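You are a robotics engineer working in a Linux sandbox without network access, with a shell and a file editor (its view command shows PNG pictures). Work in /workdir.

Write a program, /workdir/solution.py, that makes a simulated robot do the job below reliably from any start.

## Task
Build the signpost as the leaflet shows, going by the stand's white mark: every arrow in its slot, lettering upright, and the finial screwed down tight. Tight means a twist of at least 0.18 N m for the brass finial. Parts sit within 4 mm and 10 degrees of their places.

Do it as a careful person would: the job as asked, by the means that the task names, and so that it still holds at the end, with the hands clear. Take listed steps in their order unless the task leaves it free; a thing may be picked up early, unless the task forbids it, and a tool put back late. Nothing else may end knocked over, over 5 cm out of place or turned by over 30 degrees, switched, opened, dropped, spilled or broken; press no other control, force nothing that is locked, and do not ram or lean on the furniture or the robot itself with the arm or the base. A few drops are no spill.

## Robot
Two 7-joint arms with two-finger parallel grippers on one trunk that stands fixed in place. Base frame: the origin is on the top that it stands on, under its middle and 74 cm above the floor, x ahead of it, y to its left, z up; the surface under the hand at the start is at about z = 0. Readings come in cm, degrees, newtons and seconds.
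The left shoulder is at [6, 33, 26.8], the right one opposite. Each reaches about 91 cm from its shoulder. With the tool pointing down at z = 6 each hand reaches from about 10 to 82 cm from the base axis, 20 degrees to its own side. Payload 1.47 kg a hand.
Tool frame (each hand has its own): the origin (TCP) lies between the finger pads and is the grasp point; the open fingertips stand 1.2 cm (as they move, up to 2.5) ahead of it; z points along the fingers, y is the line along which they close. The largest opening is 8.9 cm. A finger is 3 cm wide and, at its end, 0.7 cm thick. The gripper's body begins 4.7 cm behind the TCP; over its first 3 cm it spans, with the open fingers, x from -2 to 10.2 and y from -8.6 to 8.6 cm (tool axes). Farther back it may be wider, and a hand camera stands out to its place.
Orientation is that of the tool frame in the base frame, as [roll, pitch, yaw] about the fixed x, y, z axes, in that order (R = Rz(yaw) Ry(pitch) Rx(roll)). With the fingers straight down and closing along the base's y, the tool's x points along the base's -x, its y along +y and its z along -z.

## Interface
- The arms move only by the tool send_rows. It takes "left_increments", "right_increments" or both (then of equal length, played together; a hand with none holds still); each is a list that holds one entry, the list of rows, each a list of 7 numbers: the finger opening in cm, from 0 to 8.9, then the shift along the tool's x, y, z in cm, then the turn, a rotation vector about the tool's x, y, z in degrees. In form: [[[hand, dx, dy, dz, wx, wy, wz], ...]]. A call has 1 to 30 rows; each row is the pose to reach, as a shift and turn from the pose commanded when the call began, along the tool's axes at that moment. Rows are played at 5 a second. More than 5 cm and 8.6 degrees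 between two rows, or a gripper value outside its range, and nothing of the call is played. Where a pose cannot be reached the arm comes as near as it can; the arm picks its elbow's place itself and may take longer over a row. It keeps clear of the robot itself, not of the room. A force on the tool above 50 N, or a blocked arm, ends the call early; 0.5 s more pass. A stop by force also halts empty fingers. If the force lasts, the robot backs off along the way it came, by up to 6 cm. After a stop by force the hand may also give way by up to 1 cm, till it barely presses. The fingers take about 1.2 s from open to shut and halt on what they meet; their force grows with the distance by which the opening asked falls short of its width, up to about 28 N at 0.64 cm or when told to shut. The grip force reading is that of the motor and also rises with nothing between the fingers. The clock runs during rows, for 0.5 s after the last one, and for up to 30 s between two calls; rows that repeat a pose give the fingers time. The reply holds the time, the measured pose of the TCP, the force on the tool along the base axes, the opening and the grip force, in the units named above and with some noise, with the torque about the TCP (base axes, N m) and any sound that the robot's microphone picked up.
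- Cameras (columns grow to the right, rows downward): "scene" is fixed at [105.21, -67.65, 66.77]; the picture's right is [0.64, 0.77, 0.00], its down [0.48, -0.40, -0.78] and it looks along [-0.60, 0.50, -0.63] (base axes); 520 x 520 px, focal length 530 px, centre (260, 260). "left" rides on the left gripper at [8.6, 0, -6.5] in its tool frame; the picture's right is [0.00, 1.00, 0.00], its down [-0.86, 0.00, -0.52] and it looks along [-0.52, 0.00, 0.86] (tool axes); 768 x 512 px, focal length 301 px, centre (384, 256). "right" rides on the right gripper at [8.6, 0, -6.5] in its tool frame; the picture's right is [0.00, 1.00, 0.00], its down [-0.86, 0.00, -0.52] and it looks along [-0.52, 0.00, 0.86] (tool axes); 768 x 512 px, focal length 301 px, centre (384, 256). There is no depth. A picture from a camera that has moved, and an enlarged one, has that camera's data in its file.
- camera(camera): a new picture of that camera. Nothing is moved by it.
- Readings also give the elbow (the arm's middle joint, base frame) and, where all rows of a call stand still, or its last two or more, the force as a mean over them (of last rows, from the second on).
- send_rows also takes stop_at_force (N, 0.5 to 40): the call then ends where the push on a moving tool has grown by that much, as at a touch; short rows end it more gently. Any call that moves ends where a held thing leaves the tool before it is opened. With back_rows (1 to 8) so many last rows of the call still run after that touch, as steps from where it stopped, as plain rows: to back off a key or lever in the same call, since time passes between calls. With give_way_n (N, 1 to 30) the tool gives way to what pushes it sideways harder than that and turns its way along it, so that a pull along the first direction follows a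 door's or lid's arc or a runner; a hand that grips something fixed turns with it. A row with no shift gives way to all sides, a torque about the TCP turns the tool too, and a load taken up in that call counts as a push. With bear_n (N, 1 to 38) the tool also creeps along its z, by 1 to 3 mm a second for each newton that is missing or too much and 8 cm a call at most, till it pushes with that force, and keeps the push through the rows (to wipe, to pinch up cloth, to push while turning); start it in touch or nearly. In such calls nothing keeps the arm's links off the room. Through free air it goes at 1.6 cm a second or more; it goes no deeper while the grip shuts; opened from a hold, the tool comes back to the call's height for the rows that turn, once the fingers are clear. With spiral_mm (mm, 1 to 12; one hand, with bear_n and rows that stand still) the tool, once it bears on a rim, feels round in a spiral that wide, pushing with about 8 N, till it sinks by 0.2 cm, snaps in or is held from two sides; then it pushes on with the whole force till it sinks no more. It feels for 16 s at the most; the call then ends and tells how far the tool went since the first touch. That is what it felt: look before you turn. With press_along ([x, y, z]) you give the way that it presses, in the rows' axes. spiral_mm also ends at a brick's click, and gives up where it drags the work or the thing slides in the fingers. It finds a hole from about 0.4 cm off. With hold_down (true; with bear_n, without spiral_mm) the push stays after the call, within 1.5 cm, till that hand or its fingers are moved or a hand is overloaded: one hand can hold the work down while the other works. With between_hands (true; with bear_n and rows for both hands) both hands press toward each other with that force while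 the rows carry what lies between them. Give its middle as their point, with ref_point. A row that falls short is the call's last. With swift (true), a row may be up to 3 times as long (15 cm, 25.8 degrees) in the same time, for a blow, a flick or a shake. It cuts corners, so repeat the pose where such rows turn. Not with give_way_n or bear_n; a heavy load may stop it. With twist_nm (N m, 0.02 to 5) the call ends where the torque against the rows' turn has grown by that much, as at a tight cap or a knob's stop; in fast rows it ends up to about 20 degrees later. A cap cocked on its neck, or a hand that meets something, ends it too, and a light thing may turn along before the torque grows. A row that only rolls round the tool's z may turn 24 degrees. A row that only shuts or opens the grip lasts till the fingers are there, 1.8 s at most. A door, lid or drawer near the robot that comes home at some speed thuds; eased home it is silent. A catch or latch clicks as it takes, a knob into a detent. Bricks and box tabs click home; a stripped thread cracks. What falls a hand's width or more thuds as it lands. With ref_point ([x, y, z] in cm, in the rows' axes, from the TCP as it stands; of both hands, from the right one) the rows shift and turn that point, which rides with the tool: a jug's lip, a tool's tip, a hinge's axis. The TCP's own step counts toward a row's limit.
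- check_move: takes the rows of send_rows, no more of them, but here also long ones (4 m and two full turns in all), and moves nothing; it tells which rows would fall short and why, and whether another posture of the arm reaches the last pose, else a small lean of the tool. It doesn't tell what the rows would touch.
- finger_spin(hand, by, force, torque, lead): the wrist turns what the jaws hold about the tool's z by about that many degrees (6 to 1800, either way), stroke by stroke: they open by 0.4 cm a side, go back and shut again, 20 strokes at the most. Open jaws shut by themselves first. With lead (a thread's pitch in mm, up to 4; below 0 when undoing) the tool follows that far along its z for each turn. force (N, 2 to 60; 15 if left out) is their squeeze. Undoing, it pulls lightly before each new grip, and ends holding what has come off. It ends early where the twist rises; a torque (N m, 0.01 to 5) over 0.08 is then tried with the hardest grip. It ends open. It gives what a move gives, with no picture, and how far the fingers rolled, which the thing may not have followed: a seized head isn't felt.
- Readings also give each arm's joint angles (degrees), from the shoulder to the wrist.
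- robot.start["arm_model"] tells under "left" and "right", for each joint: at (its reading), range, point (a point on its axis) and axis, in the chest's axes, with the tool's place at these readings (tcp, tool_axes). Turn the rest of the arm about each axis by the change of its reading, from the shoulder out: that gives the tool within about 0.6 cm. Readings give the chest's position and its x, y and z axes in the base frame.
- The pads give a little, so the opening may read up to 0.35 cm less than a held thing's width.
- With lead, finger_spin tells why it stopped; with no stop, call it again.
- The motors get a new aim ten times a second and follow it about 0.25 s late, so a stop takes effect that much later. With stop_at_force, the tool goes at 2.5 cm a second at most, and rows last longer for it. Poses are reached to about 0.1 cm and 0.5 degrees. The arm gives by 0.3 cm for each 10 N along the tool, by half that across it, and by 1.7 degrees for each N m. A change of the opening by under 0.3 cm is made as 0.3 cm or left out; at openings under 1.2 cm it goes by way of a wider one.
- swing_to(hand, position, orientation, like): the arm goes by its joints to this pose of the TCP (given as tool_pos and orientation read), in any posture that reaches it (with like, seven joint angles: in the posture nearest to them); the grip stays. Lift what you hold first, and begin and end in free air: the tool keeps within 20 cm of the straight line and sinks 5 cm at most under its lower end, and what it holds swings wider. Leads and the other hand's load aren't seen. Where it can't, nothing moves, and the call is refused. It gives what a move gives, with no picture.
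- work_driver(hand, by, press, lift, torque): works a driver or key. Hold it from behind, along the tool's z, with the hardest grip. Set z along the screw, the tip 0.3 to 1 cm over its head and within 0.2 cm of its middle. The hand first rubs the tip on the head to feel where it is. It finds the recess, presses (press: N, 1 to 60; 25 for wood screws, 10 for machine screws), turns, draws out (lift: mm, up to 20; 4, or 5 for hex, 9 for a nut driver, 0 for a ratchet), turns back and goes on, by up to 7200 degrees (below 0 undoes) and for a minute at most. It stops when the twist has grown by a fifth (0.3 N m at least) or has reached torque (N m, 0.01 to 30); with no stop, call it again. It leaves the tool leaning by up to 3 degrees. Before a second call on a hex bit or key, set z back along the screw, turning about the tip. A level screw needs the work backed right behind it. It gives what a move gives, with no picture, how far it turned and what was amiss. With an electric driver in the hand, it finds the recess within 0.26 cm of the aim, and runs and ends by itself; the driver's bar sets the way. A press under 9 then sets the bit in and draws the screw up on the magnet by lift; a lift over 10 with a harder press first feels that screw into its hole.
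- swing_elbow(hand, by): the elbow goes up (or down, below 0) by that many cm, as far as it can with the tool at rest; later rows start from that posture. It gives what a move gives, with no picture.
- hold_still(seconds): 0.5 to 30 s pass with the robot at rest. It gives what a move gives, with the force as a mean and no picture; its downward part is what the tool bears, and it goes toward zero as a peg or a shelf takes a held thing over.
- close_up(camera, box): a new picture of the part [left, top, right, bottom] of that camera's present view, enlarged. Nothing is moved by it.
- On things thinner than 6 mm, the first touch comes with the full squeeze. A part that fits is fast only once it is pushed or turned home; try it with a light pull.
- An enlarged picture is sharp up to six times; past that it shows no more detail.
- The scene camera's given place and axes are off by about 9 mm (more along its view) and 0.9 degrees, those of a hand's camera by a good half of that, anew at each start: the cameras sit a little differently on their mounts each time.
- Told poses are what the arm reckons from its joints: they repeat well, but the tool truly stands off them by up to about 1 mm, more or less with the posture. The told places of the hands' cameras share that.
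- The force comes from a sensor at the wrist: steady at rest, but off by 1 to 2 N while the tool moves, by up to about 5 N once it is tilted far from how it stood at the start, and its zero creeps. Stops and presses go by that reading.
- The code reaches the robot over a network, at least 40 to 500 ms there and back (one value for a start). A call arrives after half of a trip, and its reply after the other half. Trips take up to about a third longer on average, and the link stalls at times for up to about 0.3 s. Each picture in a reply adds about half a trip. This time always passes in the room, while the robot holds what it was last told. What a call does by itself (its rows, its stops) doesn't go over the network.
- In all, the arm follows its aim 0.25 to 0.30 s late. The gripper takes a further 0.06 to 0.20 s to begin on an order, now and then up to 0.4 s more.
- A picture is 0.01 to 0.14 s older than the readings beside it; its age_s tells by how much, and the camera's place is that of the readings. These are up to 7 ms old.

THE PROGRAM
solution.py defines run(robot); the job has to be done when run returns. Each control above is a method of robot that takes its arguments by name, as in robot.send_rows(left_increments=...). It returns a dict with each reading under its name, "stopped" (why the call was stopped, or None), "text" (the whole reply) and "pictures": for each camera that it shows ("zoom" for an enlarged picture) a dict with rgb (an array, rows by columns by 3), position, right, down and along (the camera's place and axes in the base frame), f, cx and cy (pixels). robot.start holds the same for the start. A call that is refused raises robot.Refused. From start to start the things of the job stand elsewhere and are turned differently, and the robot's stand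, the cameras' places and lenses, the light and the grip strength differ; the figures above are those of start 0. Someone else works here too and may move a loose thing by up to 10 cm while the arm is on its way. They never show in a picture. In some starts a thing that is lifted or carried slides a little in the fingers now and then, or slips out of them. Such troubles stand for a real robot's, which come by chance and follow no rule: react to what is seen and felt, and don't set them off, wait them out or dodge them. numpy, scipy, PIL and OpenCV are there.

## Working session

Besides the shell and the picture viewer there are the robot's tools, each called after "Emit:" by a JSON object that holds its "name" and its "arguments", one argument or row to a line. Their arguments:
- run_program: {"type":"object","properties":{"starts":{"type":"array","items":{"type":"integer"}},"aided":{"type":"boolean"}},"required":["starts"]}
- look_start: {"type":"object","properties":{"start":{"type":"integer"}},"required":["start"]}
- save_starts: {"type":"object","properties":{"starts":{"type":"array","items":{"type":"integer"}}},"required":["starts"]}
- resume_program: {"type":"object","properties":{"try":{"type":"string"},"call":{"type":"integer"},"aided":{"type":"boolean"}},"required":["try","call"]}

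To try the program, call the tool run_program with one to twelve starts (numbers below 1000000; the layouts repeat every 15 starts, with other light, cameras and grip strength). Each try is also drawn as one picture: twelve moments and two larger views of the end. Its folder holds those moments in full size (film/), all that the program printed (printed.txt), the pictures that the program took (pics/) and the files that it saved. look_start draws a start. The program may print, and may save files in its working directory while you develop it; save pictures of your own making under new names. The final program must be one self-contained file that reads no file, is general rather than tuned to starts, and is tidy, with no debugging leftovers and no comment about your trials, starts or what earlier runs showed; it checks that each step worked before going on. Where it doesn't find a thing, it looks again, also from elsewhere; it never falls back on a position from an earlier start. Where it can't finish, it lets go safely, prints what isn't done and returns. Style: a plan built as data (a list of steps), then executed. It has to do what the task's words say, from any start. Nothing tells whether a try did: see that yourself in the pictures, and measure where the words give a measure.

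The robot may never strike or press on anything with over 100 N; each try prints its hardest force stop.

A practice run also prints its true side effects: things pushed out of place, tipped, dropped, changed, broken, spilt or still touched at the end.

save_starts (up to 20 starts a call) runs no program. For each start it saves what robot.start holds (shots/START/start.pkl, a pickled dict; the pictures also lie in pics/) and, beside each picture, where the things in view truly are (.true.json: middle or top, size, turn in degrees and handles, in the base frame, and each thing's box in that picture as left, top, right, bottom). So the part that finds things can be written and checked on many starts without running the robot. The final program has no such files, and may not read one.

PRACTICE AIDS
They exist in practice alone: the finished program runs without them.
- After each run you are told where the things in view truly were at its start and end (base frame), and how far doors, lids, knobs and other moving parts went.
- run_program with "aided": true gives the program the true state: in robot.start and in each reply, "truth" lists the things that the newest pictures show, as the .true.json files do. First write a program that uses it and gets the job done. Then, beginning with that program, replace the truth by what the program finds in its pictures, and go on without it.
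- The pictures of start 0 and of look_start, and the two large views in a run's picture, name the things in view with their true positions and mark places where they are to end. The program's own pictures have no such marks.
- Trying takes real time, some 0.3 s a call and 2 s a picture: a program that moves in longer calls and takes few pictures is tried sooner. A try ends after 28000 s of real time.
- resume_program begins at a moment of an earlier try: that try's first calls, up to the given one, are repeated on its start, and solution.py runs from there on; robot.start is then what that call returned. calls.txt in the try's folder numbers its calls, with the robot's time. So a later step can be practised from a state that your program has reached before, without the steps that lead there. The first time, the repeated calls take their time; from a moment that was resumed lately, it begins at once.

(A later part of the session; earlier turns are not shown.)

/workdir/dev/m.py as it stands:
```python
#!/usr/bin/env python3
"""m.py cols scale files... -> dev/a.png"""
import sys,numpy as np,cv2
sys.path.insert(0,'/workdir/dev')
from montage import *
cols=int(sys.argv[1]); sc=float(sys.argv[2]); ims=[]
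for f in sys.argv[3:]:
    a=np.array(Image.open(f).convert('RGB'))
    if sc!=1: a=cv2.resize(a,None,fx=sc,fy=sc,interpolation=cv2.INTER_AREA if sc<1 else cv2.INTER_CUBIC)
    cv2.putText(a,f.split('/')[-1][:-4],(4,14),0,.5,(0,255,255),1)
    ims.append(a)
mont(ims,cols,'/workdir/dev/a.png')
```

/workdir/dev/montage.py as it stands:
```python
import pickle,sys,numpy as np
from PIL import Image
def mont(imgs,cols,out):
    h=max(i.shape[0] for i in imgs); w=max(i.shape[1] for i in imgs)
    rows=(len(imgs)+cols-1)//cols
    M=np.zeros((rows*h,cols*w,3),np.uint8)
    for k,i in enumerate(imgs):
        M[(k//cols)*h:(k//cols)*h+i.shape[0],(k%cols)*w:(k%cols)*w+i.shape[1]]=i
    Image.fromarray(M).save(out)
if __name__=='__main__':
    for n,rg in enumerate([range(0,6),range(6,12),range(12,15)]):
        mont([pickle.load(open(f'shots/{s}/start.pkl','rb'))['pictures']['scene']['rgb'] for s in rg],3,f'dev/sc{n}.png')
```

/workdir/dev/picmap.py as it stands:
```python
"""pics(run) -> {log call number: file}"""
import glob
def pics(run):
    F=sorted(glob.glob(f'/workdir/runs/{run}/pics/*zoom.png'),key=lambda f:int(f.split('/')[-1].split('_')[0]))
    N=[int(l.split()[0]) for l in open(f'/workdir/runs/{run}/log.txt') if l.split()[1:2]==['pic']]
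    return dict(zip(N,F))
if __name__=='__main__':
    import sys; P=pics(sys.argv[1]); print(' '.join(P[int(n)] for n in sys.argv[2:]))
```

```bash
cd /workdir && python3 dev/m.py 3 0.7 $(python3 dev/picmap.py 030_start39 506 508 511 516 520 525 528 530) && sed -n 60,94p dev/src/30_shapes.py && sed -n 1,30p dev/src/30_shapes.py
```

```text
    def contours(self, eye):
        """The outlines of round faces as the eye sees them."""
        for (radius, low), (upper_radius, high) in zip(self.rings, self.rings[1:]):
            if radius == upper_radius and norm(eye[:2]) > radius:
                heights = np.linspace(low, high, int((high - low) / self.spacing) + 3)[1:-1, None]
                for side in (-1, 1):
                    angle = np.arctan2(eye[1], eye[0]) + side * np.arccos(radius / norm(eye[:2]))
                    yield radius * np.array([np.cos(angle), np.sin(angle), 0]) + heights * UP, 0 * heights + UP
        if self.ball:
            centre, radius = self.ball[0] * UP, self.ball[1]
            way, sine = (eye - centre) / norm(eye - centre), radius / norm(eye - centre)
            yield self.circle(centre + way * radius * sine, way, radius * np.sqrt(1 - sine ** 2))

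    def outline(self, eye):
        """Points and directions of the edges that the eye sees, all in the shape's frame."""
        pieces = [(self.points, self.tangents), *self.contours(eye)]
        points, tangents = (np.concatenate(column) for column in zip(*pieces))
        covered = hidden(points, eye, self.solids, 0.015)
        if self.profile is not None:
            rays = (eye - points) / norm(eye - points, axis=1, keepdims=True)
            walk = points + np.geomspace(0.1, 6, 14)[:, None, None] * rays
            radius = np.interp(walk[..., 2], self.profile[:, 1], self.profile[:, 0], left=0, right=0)
            covered |= (norm(walk[..., :2], axis=2) < radius - 0.015).any(0)
        return points[~covered], tangents[~covered]


def arrow_shape(head=-4.255, shoulder=-3.785, point=3.42, neck=0.302):
    end, tip, side, top = -4.75, 4.75, 0.6, 1.3
    half = [(point, side), (shoulder, side), (shoulder, neck), (head, neck), (head, side), (end, side)]
    outline = half + [(x, -y) for x, y in half[::-1]]
    edges = prism(outline, -top, top)
    edges = [edge for edge in edges if not (edge[0][0] == edge[1][0] == point and edge[0][2] != edge[1][2])]
    edges += [((point, y, z), (tip, y, 0)) for y in (-side, side) for z in (-top, top)]
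    edges += [((tip, -side, 0), (tip, side, 0))]
# ---------------------------------------------------------------- the shapes of the things

FOOT_TOP, POST_TOP, STUD_TOP, POST_HALF = 3.4, 20.8, 23.1, 0.687
COLLAR_HEIGHT, BLOCK_HEIGHT, BOARD_TOP = 4.0, 3.4, 1.7
SLOT_FLOOR = -1.1           # from a block's middle
ARROW_OUT = 6.3             # from the post's axis to a seated arrow's middle
BALL_AT, BALL_RADIUS = 0.37, 1.32
ON_SIDE = 84                # how far the axis of a lying finial is tipped
PITCH = 0.1                 # of the stud's thread


def loop(points):
    return list(zip(points, points[1:] + points[:1]))


def prism(outline, low, high):
    """The edges of an upright prism."""
    rims = [loop([(x, y, z) for x, y in outline]) for z in (low, high)]
    return rims[0] + rims[1] + [((x, y, low), (x, y, high)) for x, y in outline]


def square(half):
    return [(half, half), (-half, half), (-half, -half), (half, -half)]


def disc(radius, low, high):
    """Boxes that together cover a disc."""
    slab = [box((-radius, radius), (-0.27 * radius, 0.27 * radius), (low, high))]
    return [moved(turn(z=angle), slab)[0] for angle in range(0, 180, 30)]
```

View /workdir/dev/a.png

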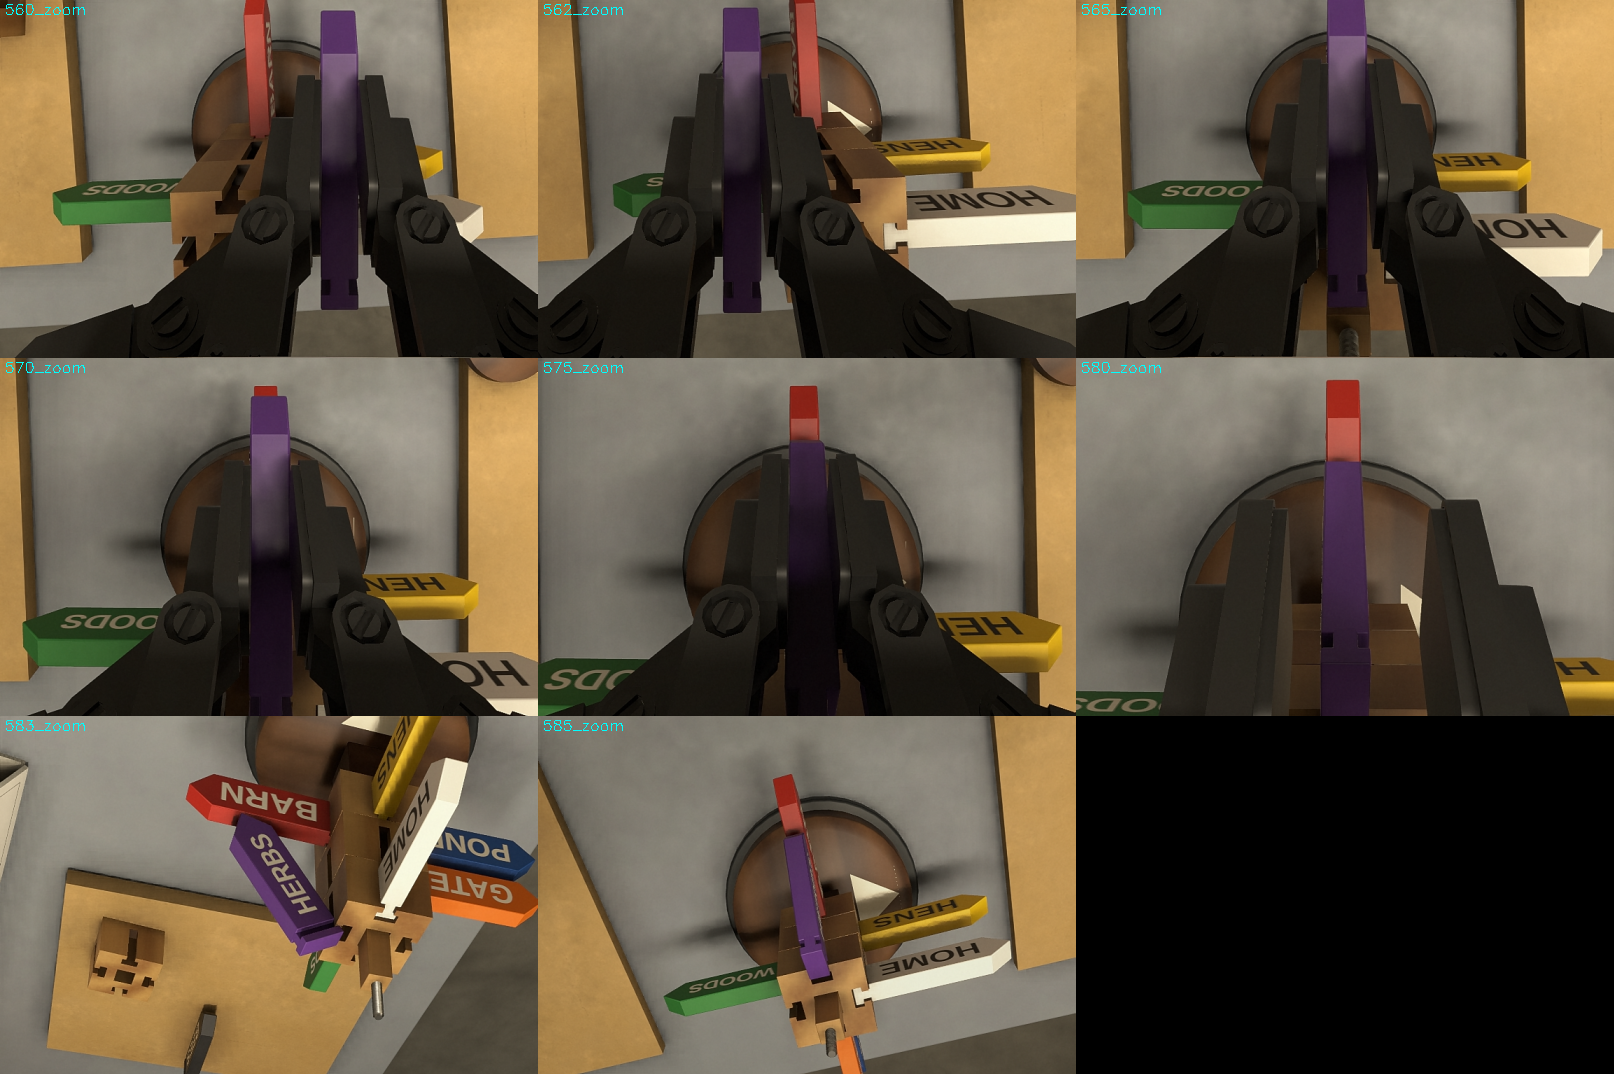

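```bash
cd /workdir && n=$(grep -n '==== finial' runs/030_start44/log.txt | head -1 | cut -d: -f1); tail -n +$n runs/030_start44/log.txt | grep -v '^[0-9 ]' | cut -c1-200 | head -50; tail -n +$n runs/030_start44/log.txt | head -34 | cut -c1-220; ls runs/030_start44 runs/030_start44/film
```

```text
==== finial at 24.0 cm [9.99 2.77 2.98] 13.242108175042954 ('right', False, True)
sight finial 0.75 155 [-0.01  0.02 -0.06 -0.27 -0.01  0.02]
grip 3.28 3.34 22.6
hold finial 1 0.85 71 [-0.   -0.04 -0.01  0.09 -0.   -0.2 ] loose 0.85 [-0.   -0.04 -0.01  0.09 -0.   -0.2 ]
TROUBLE finial at 24.0 cm the right arm was stopped: stopped (right hand): the held thing left the tool; the commanded pose is now the measured one
accept 0.17 0.53 2.6
tint [33.52 16.24  1.25] 0.93
#### saved v671 after call 671
SURVEY lacks {} mirages []
==== finial at 24.0 cm [33.53 16.24  1.27] 53.55291286405445 ('right', True, True)
stand 0.82 133 [ 0.03  0.02 -0.    0.    0.   -0.03]
sight finial 0.7 203 [ 0.   -0.02  0.03  0.73 -0.12 -0.06]
#### saved v700 after call 700
SURVEY lacks {} mirages []
==== finial at 24.0 cm [31.36 18.37  1.26] inf None
TROUBLE finial at 24.0 cm there is no way to take hold of the finial
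#### saved v717 after call 717
SURVEY lacks {} mirages []
==== finial at 24.0 cm [31.37 18.34  1.27] inf None
TROUBLE finial at 24.0 cm there is no way to take hold of the finial
#### saved v734 after call 734
SURVEY lacks {} mirages []
==== finial at 24.0 cm [31.36 18.37  1.25] inf None
TROUBLE finial at 24.0 cm there is no way to take hold of the finial
#### saved v751 after call 751
SURVEY lacks {} mirages []
==== finial at 24.0 cm [31.35 18.36  1.27] inf None
TROUBLE finial at 24.0 cm there is no way to take hold of the finial
#### saved v768 after call 768
SURVEY lacks {} mirages []
==== finial at 24.0 cm [31.37 18.36  1.25] inf None
TROUBLE finial at 24.0 cm there is no way to take hold of the finial
#### saved v785 after call 785
SURVEY lacks {} mirages []
==== finial at 24.0 cm [31.37 18.37  1.26] inf None
TROUBLE finial at 24.0 cm there is no way to take hold of the finial
#### saved v802 after call 802
SURVEY lacks {} mirages []
==== finial at 24.0 cm [31.36 18.37  1.26] inf None
TROUBLE finial at 24.0 cm there is no way to take hold of the finial
==== finial at 24.0 cm [9.99 2.77 2.98] 13.242108175042954 ('right', False, True)
634 send_rows right {'rows': 3, 'last': [8.9, 0.0, 0.0, 0.0, 0.0, 0.0, -0.0]} -> [47.02, -11.52, 31.82] [-180.0, -0.3, 15.3] F [-0.1, 0.8, -0.7] T [-0.09, -0.05, -0.02] o 8.87 0.0 
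635 swing_to right {'position': [9.8, 2.1, 31.9], 'orientation': [-173.7, 14.8, 19.4], 'like': [75.9, -22.8, -2.0, 125.1, 15.1, 81.4, 52.8]} -> [9.79, 2.04, 31.84] [-173.8, 14.9, 19.4] F [-0.3, 0.9, -0.3] T [-0.11, -0.08
636 pic right None None
637 send_rows right {'rows': 3, 'last': [4.24, 0.0, 0.0, 0.0, 0.0, -0.0, -0.0]} -> [9.82, 2.07, 31.87] [-173.8, 14.9, 19.3] F [-0.4, 1.0, -0.5] T [-0.13, -0.08, 0.01] o 4.19 0.0 
638 check right ok
639 send_rows right {'stop_at_force': 7, 'rows': 6, 'last': [4.24, 4.7, 1.94, 17.67, 0.0, -0.0, -0.0]} -> [9.79, 2.07, 13.46] [-173.8, 15.0, 19.4] F [-0.3, 0.7, -0.6] T [-0.07, -0.07, -0.01] o 4.19 0.1 
640 pic right None None
sight finial 0.75 155 [-0.01  0.02 -0.06 -0.27 -0.01  0.02]
641 send_rows right {'stop_at_force': 7, 'rows': 2, 'last': [4.24, 1.26, 0.59, 4.81, -0.06, -0.02, -0.26]} -> [9.8, 2.04, 8.46] [-173.8, 14.9, 19.3] F [-0.4, 0.6, -0.3] T [-0.06, -0.08, -0.01] o 4.19 0.0 
642 send_rows right {'stop_at_force': 7, 'rows': 2, 'last': [4.24, 0.9, 0.0, 3.38, -0.0, 0.0, 0.0]} -> [9.66, 2.39, 4.98] [-173.8, 14.9, 19.9] F [-0.2, 0.6, -0.6] T [-0.06, -0.03, -0.01] o 4.19 0.1 
643 send_rows right {'rows': 3, 'last': [0.0, 0.0, 0.0, -0.0, -0.0, 0.0, 0.0]} -> [9.67, 2.36, 4.98] [-173.7, 14.9, 19.8] F [-0.4, 0.4, -0.2] T [-0.06, -0.08, 0.0] o 3.28 22.6 
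grip 3.28 3.34 22.6
644 send_rows right {'rows': 15, 'last': [0.0, -6.85, -2.54, -25.86, 0.06, 0.02, 0.26]} -> [9.83, 2.08, 31.83] [-173.6, 14.8, 19.3] F [-0.1, 0.5, -1.4] T [-0.07, -0.05, -0.02] o 3.28 22.8 
645 pic right None None
hold finial 1 0.85 71 [-0.   -0.04 -0.01  0.09 -0.   -0.2 ] loose 0.85 [-0.   -0.04 -0.01  0.09 -0.   -0.2 ]
646 swing_to right {'position': [26.0, 9.0, 31.7], 'orientation': [-174.1, 0.1, 89.9], 'like': [62.2, -0.5, -0.3, 102.5, 5.2, 81.0, -29.0]} -> [25.76, 8.91, 31.83] [-174.1, 0.4, 88.7] F [-0.5, 0.7, -0.9] T [-0.11, -0.1, 
TROUBLE finial at 24.0 cm the right arm was stopped: stopped (right hand): the held thing left the tool; the commanded pose is now the measured one
647 swing_to right {'position': [41.5, -8.1, 57.1], 'orientation': [169.8, 3.0, 89.5], 'like': [40.1, 6.9, 0.9, 49.9, -10.2, 117.1, -53.8]} -> [41.49, -8.15, 57.11] [170.0, 3.0, 89.5] F [-0.1, 0.8, -0.6] T [-0.12, -0.08,
648 pic right None None
649 swing_to right {'position': [33.8, -19.2, 59.8], 'orientation': [-180.0, 19.7, -150.0], 'like': [-0.8, -28.6, 11.9, 83.7, 12.5, 105.1, 166.0]} -> [33.83, -19.2, 59.82] [-179.9, 19.7, -149.9] F [-0.1, 0.4, -0.4] T [-0
650 pic right None None
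accept 0.17 0.53 2.6
651 send_rows right {'rows': 3, 'last': [8.9, 0.0, 0.0, 0.0, -0.0, 0.0, -0.0]} -> [33.83, -19.19, 59.82] [-179.9, 19.7, -149.8] F [-0.1, 0.4, -0.5] T [-0.04, -0.08, -0.05] o 8.87 0.1 
652 swing_to right {'position': [20.7, 13.6, 41.2], 'orientation': [173.3, -2.4, 45.3], 'like': [75.8, 5.8, 0.4, 79.7, -7.1, 95.9, 30.4]} -> [20.68, 13.58, 41.19] [173.3, -2.5, 45.4] F [-0.4, 0.4, -1.0] T [-0.07, -0.1, -
653 pic right None None
654 swing_to right {'position': [40.5, -5.3, 43.2], 'orientation': [175.1, -2.1, 45.2], 'like': [41.2, -5.9, 0.2, 90.4, -4.7, 93.1, -4.0]} -> [40.45, -5.28, 43.27] [175.2, -2.1, 45.2] F [-0.4, 0.8, -1.0] T [-0.11, -0.1, 
655 pic right None None
656 swing_to right {'position': [59.7, -28.7, 38.9], 'orientation': [175.2, -4.0, 45.3], 'like': [5.1, 8.1, 0.0, 82.2, -1.1, 83.5, -40.0]} -> [59.69, -28.73, 38.94] [175.3, -4.0, 45.4] F [-0.8, 1.0, -1.1] T [-0.16, -0.17
657 pic right None None
658 swing_to right {'position': [52.5, -47.4, 40.3], 'orientation': [-172.7, -28.0, 41.6], 'like': [-30.0, -1.3, -1.1, 94.8, 28.9, 85.9, -76.4]} -> [52.51, -47.44, 40.3] [-173.0, -27.9, 42.0] F [0.1, 0.5, -1.0] T [0.0, -
659 pic right None None
660 swing_to right {'position': [34.0, -28.5, 42.3], 'orientation': [-173.0, -27.5, 41.8], 'like': [-8.8, -47.9, -2.3, 130.2, 24.3, 86.3, -53.1]} -> [33.94, -28.52, 42.31] [-173.0, -27.4, 41.6] F [-0.1, 0.0, -1.0] T [0.0
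661 pic right None None
runs/030_start44:
calls.txt
film
film.png
holds.pkl
log.txt
pics
printed.txt
s1.pkl
s10.pkl
s11.pkl
s12.pkl
s13.pkl
s14.pkl
s15.pkl
s2.pkl
s3.pkl
s4.pkl
s5.pkl
s6.pkl
s7.pkl
s8.pkl
s9.pkl
solution.py
v280.pkl
v58.pkl
v671.pkl
v700.pkl
v717.pkl
v734.pkl
v751.pkl
v768.pkl
v785.pkl
v802.pkl

runs/030_start44/film:
00_0s.png
01_42s.png
02_107s.png
03_164s.png
04_238s.png
05_336s.png
06_525s.png
07_736s.png
08_907s.png
09_1060s.png
10_1318s.png
11_1522s.png
```

```bash
cd /workdir && cat dev/src/60_planner.py; cat dev/scn.py
```

```text
# ---------------------------------------------------------------- choosing grasps and ways

SAFE = 28.5                 # above this height the hand is clear of everything on the table
SPARE = 0.9                 # how much wider than a thing the fingers open
PAD_HALF, PAD_LENGTH = 1.5, 3.6
WOUND_BACK = 105            # how far the wrist is turned back before it starts the finial on its thread
# Where each kind is grasped: the zone that the pads may press on, the least area of it to cover, and the
# attitudes in which the fingers come down on it and close along y.
GRIP_ZONES = [
    ("arrow", box((-3.7, 3.4), (-0.6, 0.6), (-1.3, 1.3)), 0.8,
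     [turn(z=yaw) @ turn(x=roll) for yaw in (0, 180) for roll in (0, 90, 180, 270)]),
    ("block", box((-2.5, 2.5), (-2.5, 2.5), (-1.7, 1.7)), 2.5, [turn(), turn(y=180)]),
    ("collar", box((-1.5, 1.5), (-1.5, 1.5), (-2.0, 2.0)), 2.0, [turn()]),
    ("roof", box((-0.8, 0.8), (-2.9, 2.9), (-0.7, 0.2)), 0.75, [turn(), turn(y=180)]),
    ("finial", box((-0.5, 0.5), (-1.32, 1.32), (-0.13, 0.87)), 0.93,
     [turn(), turn(y=ON_SIDE), turn(y=-ON_SIDE)]),
    ("finial", box((-0.5, 0.5), (-0.5, 0.5), (-1.65, 1.69)), 0.93, [turn(x=90), turn(x=-90)]),
]
# The turns that leave each kind as it is.
SYMMETRIES = {
    "arrow": [turn()],
    "block": [turn(z=yaw) for yaw in range(0, 360, 90)],
    "collar": [turn(z=yaw) @ turn(x=roll) for yaw in range(0, 360, 90) for roll in (0, 180)],
    "roof": [turn(z=yaw) for yaw in range(0, 360, 15)],
    "finial": [turn(z=yaw) for yaw in range(0, 360, 15)],
}
# How each kind may be set down for a new grasp: its attitude, the turns to try, and what that costs.
STAGINGS = {
    "arrow": [(turn(), range(0, 360, 30), 4), (turn(y=-90), range(0, 360, 30), 6),
              (turn(x=90), range(0, 360, 60), 4), (turn(x=-90), range(0, 360, 60), 4)],
    "block": [(turn(), (0, 30, 60), 4), (turn(y=90), range(0, 360, 45), 4)],
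    "collar": [(turn(), (0, 30, 60), 4)],
    "roof": [(turn(), (0,), 4), (turn(y=90), range(0, 360, 45), 8)],
    "finial": [(turn(), (0,), 4), (turn(y=ON_SIDE), range(0, 360, 45), 6)],
}


@dataclass
class Grasps:
    """Ways to hold a thing: the tool's poses in its frame, its width there, and how poor each hold is."""
    tools: np.ndarray
    widths: np.ndarray
    costs: np.ndarray


@lru_cache(maxsize=None)
def grasps(kind):
    found, surface = [], skin(SHAPES[kind].bulk, 1.0)
    for zone, least, rest in [(zone, least, resting(kind, attitude))
                              for name, zone, least, attitudes in GRIP_ZONES if name == kind for attitude in attitudes]:
        middle, half = rest @ zone[0], zone[1]
        across = np.argmax(np.abs(middle[1, :3]))
        width = round(2 * half[across], 2)
        lines = [[0.0] if axis == across else np.arange(0.05 - h, h, 0.1) for axis, h in enumerate(half)]
        face = apply(middle, np.stack(np.meshgrid(*lines), -1).reshape(-1, 3))
        tip, stride = finger_tip(width), 0.3 + 0.13 * half[0]
        work = apply(rest, [-4.5 * (kind == "arrow"), 0, 0])
        for lean, gap, along in itertools.product(np.arange(-75, 53, 7.5), (0.2, 0.35, 0.9, 1.6), range(-5, 6)):
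            height = gap + PAD_HALF * abs(np.sin(np.radians(lean)))
            tool = shift(along * stride, 0, height) @ downward(0, lean) @ shift(z=-tip)
            x, _, z = apply(inv(tool), face).T
            patch = face[(np.abs(x) < PAD_HALF) & (z < tip) & (z > tip - PAD_LENGTH)]
            if 0.01 * len(patch) < least:
                continue
            if distances(apply(inv(tool) @ rest, surface), hand_boxes(width + SPARE)[4:]).min() > 0.3:
                spread = np.sqrt(patch.var(0).sum())
                found.append((inv(rest) @ tool, width, 1.5 / spread + 0.25 * abs(patch[:, 0].mean() - work[0])))
    tools, widths, costs = map(np.array, zip(*found))
    return Grasps(tools, widths, costs - costs.min())


def pushes(thing, way):
    """Ways to push a thing that way with a finger, from behind it or astride it; the poses are in the base frame."""
    frame = shift(*thing.at[:2], lowest(thing.kind, thing.pose)) @ turn(z=way)
    hull = apply(inv(frame) @ thing.pose, thing.shape.hull)
    (back, _, _), (front, _, top) = hull.min(0), hull.max(0)
    stances = [(0.0, back - 2.2)] + [(round(front - back, 1), (front + back) / 2)] * int(front - back < 6)
    found = [(frame @ shift(middle, 0, share * top) @ downward(side, lean) @ shift(aside, 0, -finger_tip(width + SPARE)),
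              width, 3 * share + abs(lean) / 12 + abs(aside) + (width == 0))
             for (width, middle), share, side, lean, aside
             in itertools.product(stances, (0.25, 0.55, 0.78), (-90, 90), (0, 12, -12, 25), (0, -0.8, 0.8))]
    return Grasps(*map(np.array, zip(*found)))


class Relief:
    """The height of everything on the table, widened by each of some margins."""

    CELL, CORNER, SIZE = 0.15, np.array([-45.0, -100.0]), np.array([1050, 1200])
    MARGINS = (0.15, 0.3, 0.6, 1.2)

    def __init__(self, boxes):
        self.heights = np.zeros(self.SIZE, np.float32)
        for part in boxes:
            ends = self.cells(corners([part]))
            rows, columns = (slice(low, high + 1) for low, high in zip(ends.min(0), ends.max(0)))
            enter, leave = crossing(self.spots(np.mgrid[rows, columns], 200), -UP, *part)
            self.heights[rows, columns] = np.maximum(self.heights[rows, columns], (enter < leave) * (200 - enter))
        self.layers = [self.widened(self.heights, margin) + margin for margin in self.MARGINS]

    def cells(self, points):
        return np.clip(((points[..., :2] - self.CORNER) / self.CELL).astype(int), 0, self.SIZE - 1)

    def spots(self, cells, height):
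        x, y = (self.CORNER[axis] + (cells[axis] + 0.5) * self.CELL for axis in (0, 1))
        return np.stack([x, y, 0 * x + height], -1)

    def widened(self, heights, margin):
        return cv2.dilate(heights, cv2.getStructuringElement(cv2.MORPH_ELLIPSE, (2 * round(margin / self.CELL) + 1,) * 2))

    def margins(self, poses, points):
        """For each of the poses, how many of the margins the points keep."""
        points = points @ np.swapaxes(poses[:, :3, :3], 1, 2) + poses[:, None, :3, 3]
        cells = self.cells(points) @ [self.SIZE[1], 1]
        return sum((points[..., 2] >= layer.ravel()[cells]).all(1) for layer in self.layers)

    def crowding(self, tools, width):
        """What it costs that the hand, open and shut, comes near to other things at each of its poses."""
        fingers, body = np.array([np.inf, 2.0, 0.1, 0, 0]), np.array([np.inf, np.inf, 3.0, 0.7, 0])
        wide, shut = hand_boxes(width + SPARE), hand_boxes(width)
        ends = np.r_[skin(wide[:4], 0.4), skin(shut[:4:2], 0.6)]
        costs = np.zeros(len(tools))
        for points, prices, share in ((corners(wide[:4]), fingers, 1e-3), (corners(wide[4:]), body, 1e-3),
                                      (ends, fingers, 1), (skin(wide[4:], 1.1), body, 1)):
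            live = np.flatnonzero(costs < np.inf)
            for batch in np.array_split(live, len(live) // 100 + 1):
                costs[batch] += share * prices[self.margins(tools[batch], points)]
        return costs


@dataclass
class Route:
    """A way between the free air and a pose of the tool: the high pose, its posture, and the poses below it."""
    high: np.ndarray
    joints: np.ndarray
    above: np.ndarray
    near: np.ndarray
    tool: np.ndarray


@dataclass
class Place:
    """Where a thing is or may be put, and what each grasp costs there: by arm, symmetry and grasp."""
    pose: np.ndarray
    tools: np.ndarray
    costs: np.ndarray
    price: float = 0.0

    def strike(self, arm, tool):
        """Rules out the poses of an arm's tool that are like this one."""
        turned = np.abs(self.tools[..., :3, :3] - tool[:3, :3]).max((-1, -2))
        self.costs[arm, (norm(self.tools[..., :3, 3] - tool[:3, 3], axis=-1) < 1.6) & (turned < 0.08)] = np.inf


@dataclass
class Leg:
    """One move of a thing: the arm, its route, and the thing's width and pose in the fingers."""
    arm: Arm
    route: Route
    width: float
    hold: np.ndarray
    stage: np.ndarray           # where it is left; None if it goes to its seat
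    pushed: bool = False
    spare: float = SPARE


class Planner:
    """Plans how the arms can take one thing somewhere, with everything else where it is."""

    def __init__(self, arms, scene, thing, barred):
        self.arms, self.scene, self.thing, self.barred = arms, scene, thing, barred
        self.room = scene.tall(thing)
        bases = [part for arm in arms for part in moved(shift(*arm.pivots[0, :2]), disc(9, 0, 3) + disc(7.5, 0, 34))]
        self.relief = Relief(scene.bulk(thing) + bases)
        self.routes, self.stages = {}, []

    def place(self, pose, holds, price=0.0, seat=False):
        kind = self.thing.kind
        tools = (pose @ np.array(SYMMETRIES[kind]))[:, None] @ holds.tools
        leans = np.degrees(np.arccos(np.clip(-tools[..., 2, 2], -1, 1)))
        costs = np.where((leans < 78) & (np.abs(tools[..., 2, 1]) < 0.6), (leans / 60) ** 2, np.inf)
        costs += 6 * np.abs(tools[..., 2, 1])
        if seat and kind == "arrow":
            sight = tools[..., :3, :3] @ CAMERA_AT + tools[..., :3, 3] - apply(pose, [-4.5, 0, 0])
            costs += 2 * np.arccos(sight[..., 2] / norm(sight, axis=-1)) + np.where(holds.widths > 2, np.inf, 0)
            costs += 6 * (sight @ pose[:3, 0] < -1.2) * (pose[2, 3] < POST_TOP - BLOCK_HEIGHT)
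        strains = np.array([arm.strain(tools) for arm in self.arms])
        if seat and kind == "finial":
            costs[(leans > 6) | (norm(tools[..., :2, 3] - pose[:2, 3], axis=-1) > 0.25)] = np.inf
            strains += [2 - 2 * tools[..., :3, 0] @ level(heading(pose[:3, 3] - arm.pivots[1]) + WOUND_BACK)
                        for arm in self.arms]
        for width in set(holds.widths):
            live = (costs + strains.min(0) < np.inf) & (holds.widths == width)
            costs[live] += self.relief.crowding(tools[live], width)
        return self.unbarred(Place(pose, tools, costs + strains, price))

    def unbarred(self, place):
        for arm, tool in self.barred:
            place.strike(self.arms.index(arm), tool)
        return place

    def route(self, arm, tool, width, hold):
        """A way up from a pose of the tool with the thing in the fingers, or None."""
        near = shift(*3.5 * unit(UP - tool[2, 1] * tool[:3, 1])) @ tool
        above = shift(z=5) @ near
        points = np.r_[skin(hand_boxes(width + SPARE), 1.1), apply(hold, skin(self.thing.shape.bulk, 1.0))]
        rise = max(SAFE - apply(above, points)[:, 2].min(), 0)
        inward = unit((arm.pivots[1] - tool[:3, 3]) * [1, 1, 0])
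        for joints in arm.postures(tool):
            joints = arm.follow([tool, near, above], joints, self.room)
            for pull in (0, 8, 16, -8, 26) if joints is not None else ():
                path = np.array([shift(*share * (pull * inward + rise * UP)) @ above
                                 for share in np.linspace(0, 1, 21)[1:]])
                if pull and self.relief.margins(path, points).min() < 3:
                    continue
                upper = arm.follow(path[3::4], joints, self.room)
                if upper is not None:
                    return Route(path[-1], upper, above, near, tool)
        return None

    def confirm(self, place, holds, arm, grasp):
        """The route for the best way to use a grasp at a place; if there is none, poses like it are struck out."""
        tool = place.tools[np.argmin(place.costs[arm, :, grasp]), grasp]
        key = arm, tool.round(2).tobytes()
        if key not in self.routes:
            self.routes[key] = self.route(self.arms[arm], tool, holds.widths[grasp], inv(holds.tools[grasp]))
        if self.routes[key] is None:
            place.strike(arm, tool)
        return self.routes[key]

    def chain(self, start, stages, goal, holds):
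        """The cost and the first leg of the cheapest way from the start, by way of two stages at most."""
        places = [start, *stages, goal]
        prices = np.array([np.inf] + [stage.price for stage in stages] + [np.inf])
        effort = np.array([arm.reluctance for arm in self.arms])[:, None] + holds.costs
        ease = np.array([place.costs.min(1).ravel() for place in places])
        while True:
            carrying, onto, tables = ease[-1], np.full(ease.shape[1], len(places) - 1), []
            for _ in range(3 if stages else 1):
                totals = ease + carrying + effort.ravel()
                tables.append((totals.min(1), totals.argmin(1), onto))
                totals = ease + (tables[-1][0] + prices)[:, None]
                carrying, onto = totals.min(0), totals.argmin(0)
            depth = int(np.argmin([table[0][0] for table in tables]))
            if tables[depth][0][0] == np.inf:
                return np.inf, None
            at, stops = 0, []
            for _, choices, onto in tables[depth::-1]:
                stops += [(at, choices[at]), (onto[choices[at]], choices[at])]
                at = stops[-1][0]
            routes = []
            for at, choice in stops:
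                routes.append(self.confirm(places[at], holds, *divmod(choice, len(holds.costs))))
                if routes[-1] is None:
                    ease[at] = places[at].costs.min(1).ravel()
                    break
            else:
                arm, grasp = divmod(stops[0][1], len(holds.costs))
                stage = places[stops[1][0]].pose if depth else None
                hold = inv(routes[0].tool) @ start.pose
                return tables[depth][0][0], Leg(self.arms[arm], routes[0], holds.widths[grasp], hold, stage)

    def free_spots(self, count):
        """Level places between the boards, the stand and the leaflet, as far as can be from other things."""
        relief, ground = self.relief, self.scene.all("board", "stand", "leaflet")
        known = np.zeros(relief.SIZE, np.uint8)
        rim = relief.cells(np.concatenate([apply(thing.pose, thing.shape.hull) for thing in ground]))
        cv2.fillConvexPoly(known, cv2.convexHull(np.int32(rim[:, ::-1])), 1)
        spots = relief.spots(np.indices(relief.SIZE), relief.heights)
        on_board = np.abs(relief.heights - BOARD_TOP) < 0.1
        flat = np.maximum(away(~on_board), away((relief.heights > 0.1) | (known == 0))) * relief.CELL > 5.2
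        room = np.minimum(away(relief.heights > BOARD_TOP + 0.3), 0.6 * away(relief.heights > 8)) * relief.CELL
        stretch = np.abs(norm(spots[..., :2] - self.arms[0].pivots[1, :2], axis=-1) - 46)
        merit = np.where(flat, np.minimum(room, 12) - 0.2 * stretch, -np.inf)
        for _ in range(count):
            best = np.unravel_index(np.argmax(merit), merit.shape)
            if merit[best] > -np.inf:
                yield spots[best]
            merit[norm(spots - spots[best], axis=-1) < 14] = -np.inf

    def stagings(self):
        """The poses in which the thing may be set down, each with its price."""
        kind = self.thing.kind
        return [(shift(*spot) @ turn(z=yaw) @ resting(kind, attitude), price + 0.2 * rank)
                for rank, spot in enumerate(self.free_spots(2))
                for attitude, yaws, price in STAGINGS[kind] for yaw in yaws]

    def carry_from(self, pose, goal, holds):
        """The cost and the first leg of the way from a pose; if need be, the fingers tip an arrow a little."""
        kind = self.thing.kind
        for angle in (0, 7, -7, 15, -15, 24, -24) if kind == "arrow" else (0,):
            tipped, wider = resting(kind, pose @ turn(x=angle), lowest(kind, pose)), 0.06 * max(abs(angle) - 12, 0)
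            if tipped[2, 3] < pose[2, 3] + 0.22:
                start = self.place(tipped, replace(holds, widths=holds.widths + wider))
                cost, leg = self.chain(start, [], goal, holds)
                if cost > 9 and start.costs.min() < np.inf:
                    self.stages = self.stages or [self.place(stage, holds, price) for stage, price in self.stagings()]
                    cost, leg = self.chain(start, self.stages, goal, holds)
                if leg:
                    return cost, replace(leg, spare=SPARE + wider)
        return np.inf, None

    def push(self, way, length):
        """The cost and the leg that push the thing that way over level ground, but not toward the table's edge."""
        thing, relief = self.thing, self.relief
        run, body = shift(*length * level(way)), apply(thing.pose, 0.8 * thing.shape.hull)
        cells = relief.cells(body + np.arange(1, length + 0.5, 0.5)[:, None, None] * level(way))
        front = min([0, *(apply(board.pose, board.shape.hull).dot(BEHIND).min() for board in self.scene.all("board"))])
        if (np.abs(relief.heights[cells[..., 0], cells[..., 1]] - lowest(thing.kind, thing.pose)).max() > 0.5
                or apply(run, thing.at) @ BEHIND < min(front + 3, thing.at @ BEHIND)):
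            return np.inf, None
        ways = pushes(thing, way)
        costs = np.array([ways.costs + 0.5 * length + arm.reluctance for arm in self.arms])
        for tools in (ways.tools, run @ ways.tools):
            costs += [arm.strain(tools) for arm in self.arms]
            for width in set(ways.widths):
                costs[:, ways.widths == width] += relief.crowding(tools[ways.widths == width], width)
        place = self.unbarred(Place(thing.pose, ways.tools, costs))
        while costs.min() < np.inf:
            index, choice = np.unravel_index(np.argmin(costs), costs.shape)
            arm, tool, width = self.arms[index], ways.tools[choice], ways.widths[choice]
            route = self.route(arm, tool, width, inv(tool) @ thing.pose)
            if route and arm.follow([route.above, tool, run @ tool], route.joints, self.room) is not None:
                return costs.min(), Leg(arm, route, width, inv(tool) @ thing.pose, run @ thing.pose, pushed=True)
            place.strike(index, tool)
        return np.inf, None

    def next_leg(self, seat):
        """The first move on the thing's way to its seat, or None; what can't be grasped is pushed clear first."""
        pose, holds, rounded = self.thing.pose, grasps(self.thing.kind), self.thing.kind in ("finial", "roof")
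        goal = self.place(seat, holds, seat=True)
        least, best = self.carry_from(pose, goal, holds)
        ways = heading(pose[:3, np.argmin(np.abs(pose[2, :3]))]) + np.arange(0, 360, 22.5 if rounded else 90)
        for way, length in itertools.product(ways, (2.8, 5, 8)) if best is None else ():
            cost, leg = self.push(way, length)
            if leg:
                landings = (shift(*slack * level(way)) @ leg.stage for slack in (0, -1))
                cost += sum(min(self.carry_from(landing, goal, holds)[0], 50) for landing in landings) / 2
            if cost < least:
                least, best = cost, leg
        self.cost = least
        return best

    def way_down(self, arm, poses):
        """The route that takes the thing in the arm's fingers to the best of the poses, or None."""
        holds = Grasps(inv(arm.hold)[None], np.array([arm.span]), np.zeros(1))
        places, index = [self.place(pose, holds) for pose in poses], self.arms.index(arm)
        while True:
            place = min(places, key=lambda place: place.costs[index].min())
            if place.costs[index].min() == np.inf:
                return None
            route = self.confirm(place, holds, index, 0)
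            if route:
                return route
"""load saved scenes: scene(L) -> Builder"""
import sys; sys.path.insert(0,'/workdir/dev'); sys.path.insert(0,'/workdir')
from util import *
import solution
from solution import *
import __main__
for k in ('Scene','Thing'): setattr(__main__,k,getattr(solution,k))
np.set_printoptions(suppress=True,linewidth=200,precision=1)
class R: pass
def builder(L,path=None):
    r=R(); r.start=pickle.load(open(f"/workdir/shots/{L%15}/start.pkl",'rb')); w=Builder(r)
    d=pickle.load(open(path or f'/workdir/dev/scenes/L{L}.pkl','rb'))
    w.scene.things=[Thing(**t) for t in d['things']]
    for a,m in zip(w.arms,d['mounts']): a.mount=m
    return w
```

```bash
cd /workdir && sed -n "$(grep -n '^67[0-9] ' runs/030_start44/log.txt | head -1 | cut -d: -f1),+22p" runs/030_start44/log.txt | cut -c1-230; python3 dev/m.py 2 1.0 $(grep -E '^(67[0-9]|68[0-9]) pic' runs/030_start44/log.txt | cut -d' ' -f1 | head -3| xargs python3 dev/picmap.py 030_start44) runs/030_start44/film/11_1522s.png
```

```text
670 swing_to right {'position': [27.6, 13.0, 34.3], 'orientation': [-169.8, 3.0, -89.5], 'like': [68.4, 0.1, 0.2, 100.0, -8.7, 73.5, 160.3]} -> [27.56, 13.05, 34.26] [-169.8, 3.0, -89.5] F [-0.3, 0.9, -1.2] T [-0.12, -0.12, -0.06]
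671 pic right None None
#### saved v671 after call 671
SURVEY lacks {} mirages []
==== finial at 24.0 cm [33.53 16.24  1.27] 53.55291286405445 ('right', True, True)
672 send_rows right {'rows': 3, 'last': [8.9, -0.0, 0.0, 0.0, -0.0, 0.0, -0.0]} -> [27.6, 13.03, 34.28] [-169.9, 3.0, -89.4] F [0.0, 0.9, -1.1] T [-0.11, -0.07, -0.06] o 8.87 0.1 
673 swing_to right {'position': [33.9, 16.9, 31.5], 'orientation': [180.0, 0.0, 46.6], 'like': [60.8, 19.4, -0.0, 77.7, 0.0, 82.9, 14.2]} -> [33.95, 16.99, 31.53] [-180.0, -0.2, 46.7] F [0.0, 1.1, -1.0] T [-0.17, -0.06, -0.04] o 8
674 pic right None None
stand 0.82 133 [ 0.03  0.02 -0.    0.    0.   -0.03]
675 send_rows right {'rows': 3, 'last': [4.4, 0.0, 0.0, 0.0, 0.0, 0.0, -0.0]} -> [33.95, 16.96, 31.53] [-180.0, -0.2, 46.6] F [0.0, 1.0, -1.1] T [-0.15, -0.06, -0.03] o 4.36 0.1 
676 check right ok
677 send_rows right {'stop_at_force': 7, 'rows': 6, 'last': [4.4, 0.0, 0.0, 20.07, 0.0, 0.0, -0.0]} -> [33.93, 16.98, 11.39] [180.0, 0.0, 46.6] F [-0.6, 0.7, -1.2] T [-0.09, -0.13, -0.02] o 4.36 0.0 
678 pic right None None
sight finial 0.7 203 [ 0.   -0.02  0.03  0.73 -0.12 -0.06]
679 send_rows right {'stop_at_force': 7, 'rows': 2, 'last': [4.4, -0.02, 0.0, 5.0, -0.1, -0.07, 0.73]} -> [33.94, 16.91, 6.44] [-180.0, 0.0, 46.1] F [0.1, 0.9, -0.8] T [-0.12, -0.04, -0.03] o 4.36 0.1 
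680 send_rows right {'stop_at_force': 7, 'rows': 1, 'last': [4.4, 0.0, 0.0, 3.5, -0.0, 0.0, -0.0]} -> [33.94, 16.91, 2.93] [-180.0, 0.0, 46.1] F [-0.2, 0.6, -1.0] T [-0.08, -0.07, -0.02] o 4.36 0.1 
681 send_rows right {'stop_at_force': 5, 'rows': 14, 'last': [4.4, -0.04, -3.4, -0.01, -0.0, 0.0, -0.0]} -> [31.43, 19.27, 2.96] [179.9, 0.0, 46.1] F [-0.3, 0.4, -0.4] T [-0.06, -0.12, -0.02] o 4.36 0.1 
682 send_rows right {'rows': 1, 'last': [4.4, 0.01, 0.4, 0.0, -0.0, 0.0, -0.0]} -> [31.74, 18.99, 2.91] [-180.0, 0.0, 46.1] F [-0.2, 0.7, -0.8] T [-0.09, -0.07, -0.02] o 4.36 0.0 
683 send_rows right {'stop_at_force': 7, 'rows': 9, 'last': [4.4, 0.03, 3.04, -28.57, 0.1, 0.07, -0.73]} -> [33.95, 16.94, 31.56] [-180.0, -0.1, 46.6] F [-0.5, 0.5, -1.0] T [-0.06, -0.13, -0.03] o 4.36 0.0 
684 send_rows right {'rows': 3, 'last': [8.9, 0.0, -0.0, 0.0, -0.0, 0.0, -0.0]} -> [33.93, 16.95, 31.52] [-180.0, -0.1, 46.6] F [-0.3, 0.5, -0.8] T [-0.05, -0.09, -0.03] o 8.84 0.0 
685 swing_to right {'position': [20.7, 13.6, 41.2], 'orientation': [173.3, -2.4, 45.3], 'like': [75.8, 5.8, 0.4, 79.7, -7.1, 95.9, 30.4]} -> [20.7, 13.55, 41.22] [173.2, -2.7, 45.2] F [-0.3, 0.3, -0.4] T [-0.07, -0.09, -0.04] o 8.
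686 pic right None None
687 swing_to right {'position': [40.5, -5.3, 43.2], 'orientation': [175.1, -2.1, 45.2], 'like': [41.2, -5.9, 0.2, 90.4, -4.7, 93.1, -4.0]} -> [40.49, -5.29, 43.2] [175.3, -1.8, 45.3] F [-0.2, 1.3, -1.0] T [-0.18, -0.11, -0.04] o 8
```

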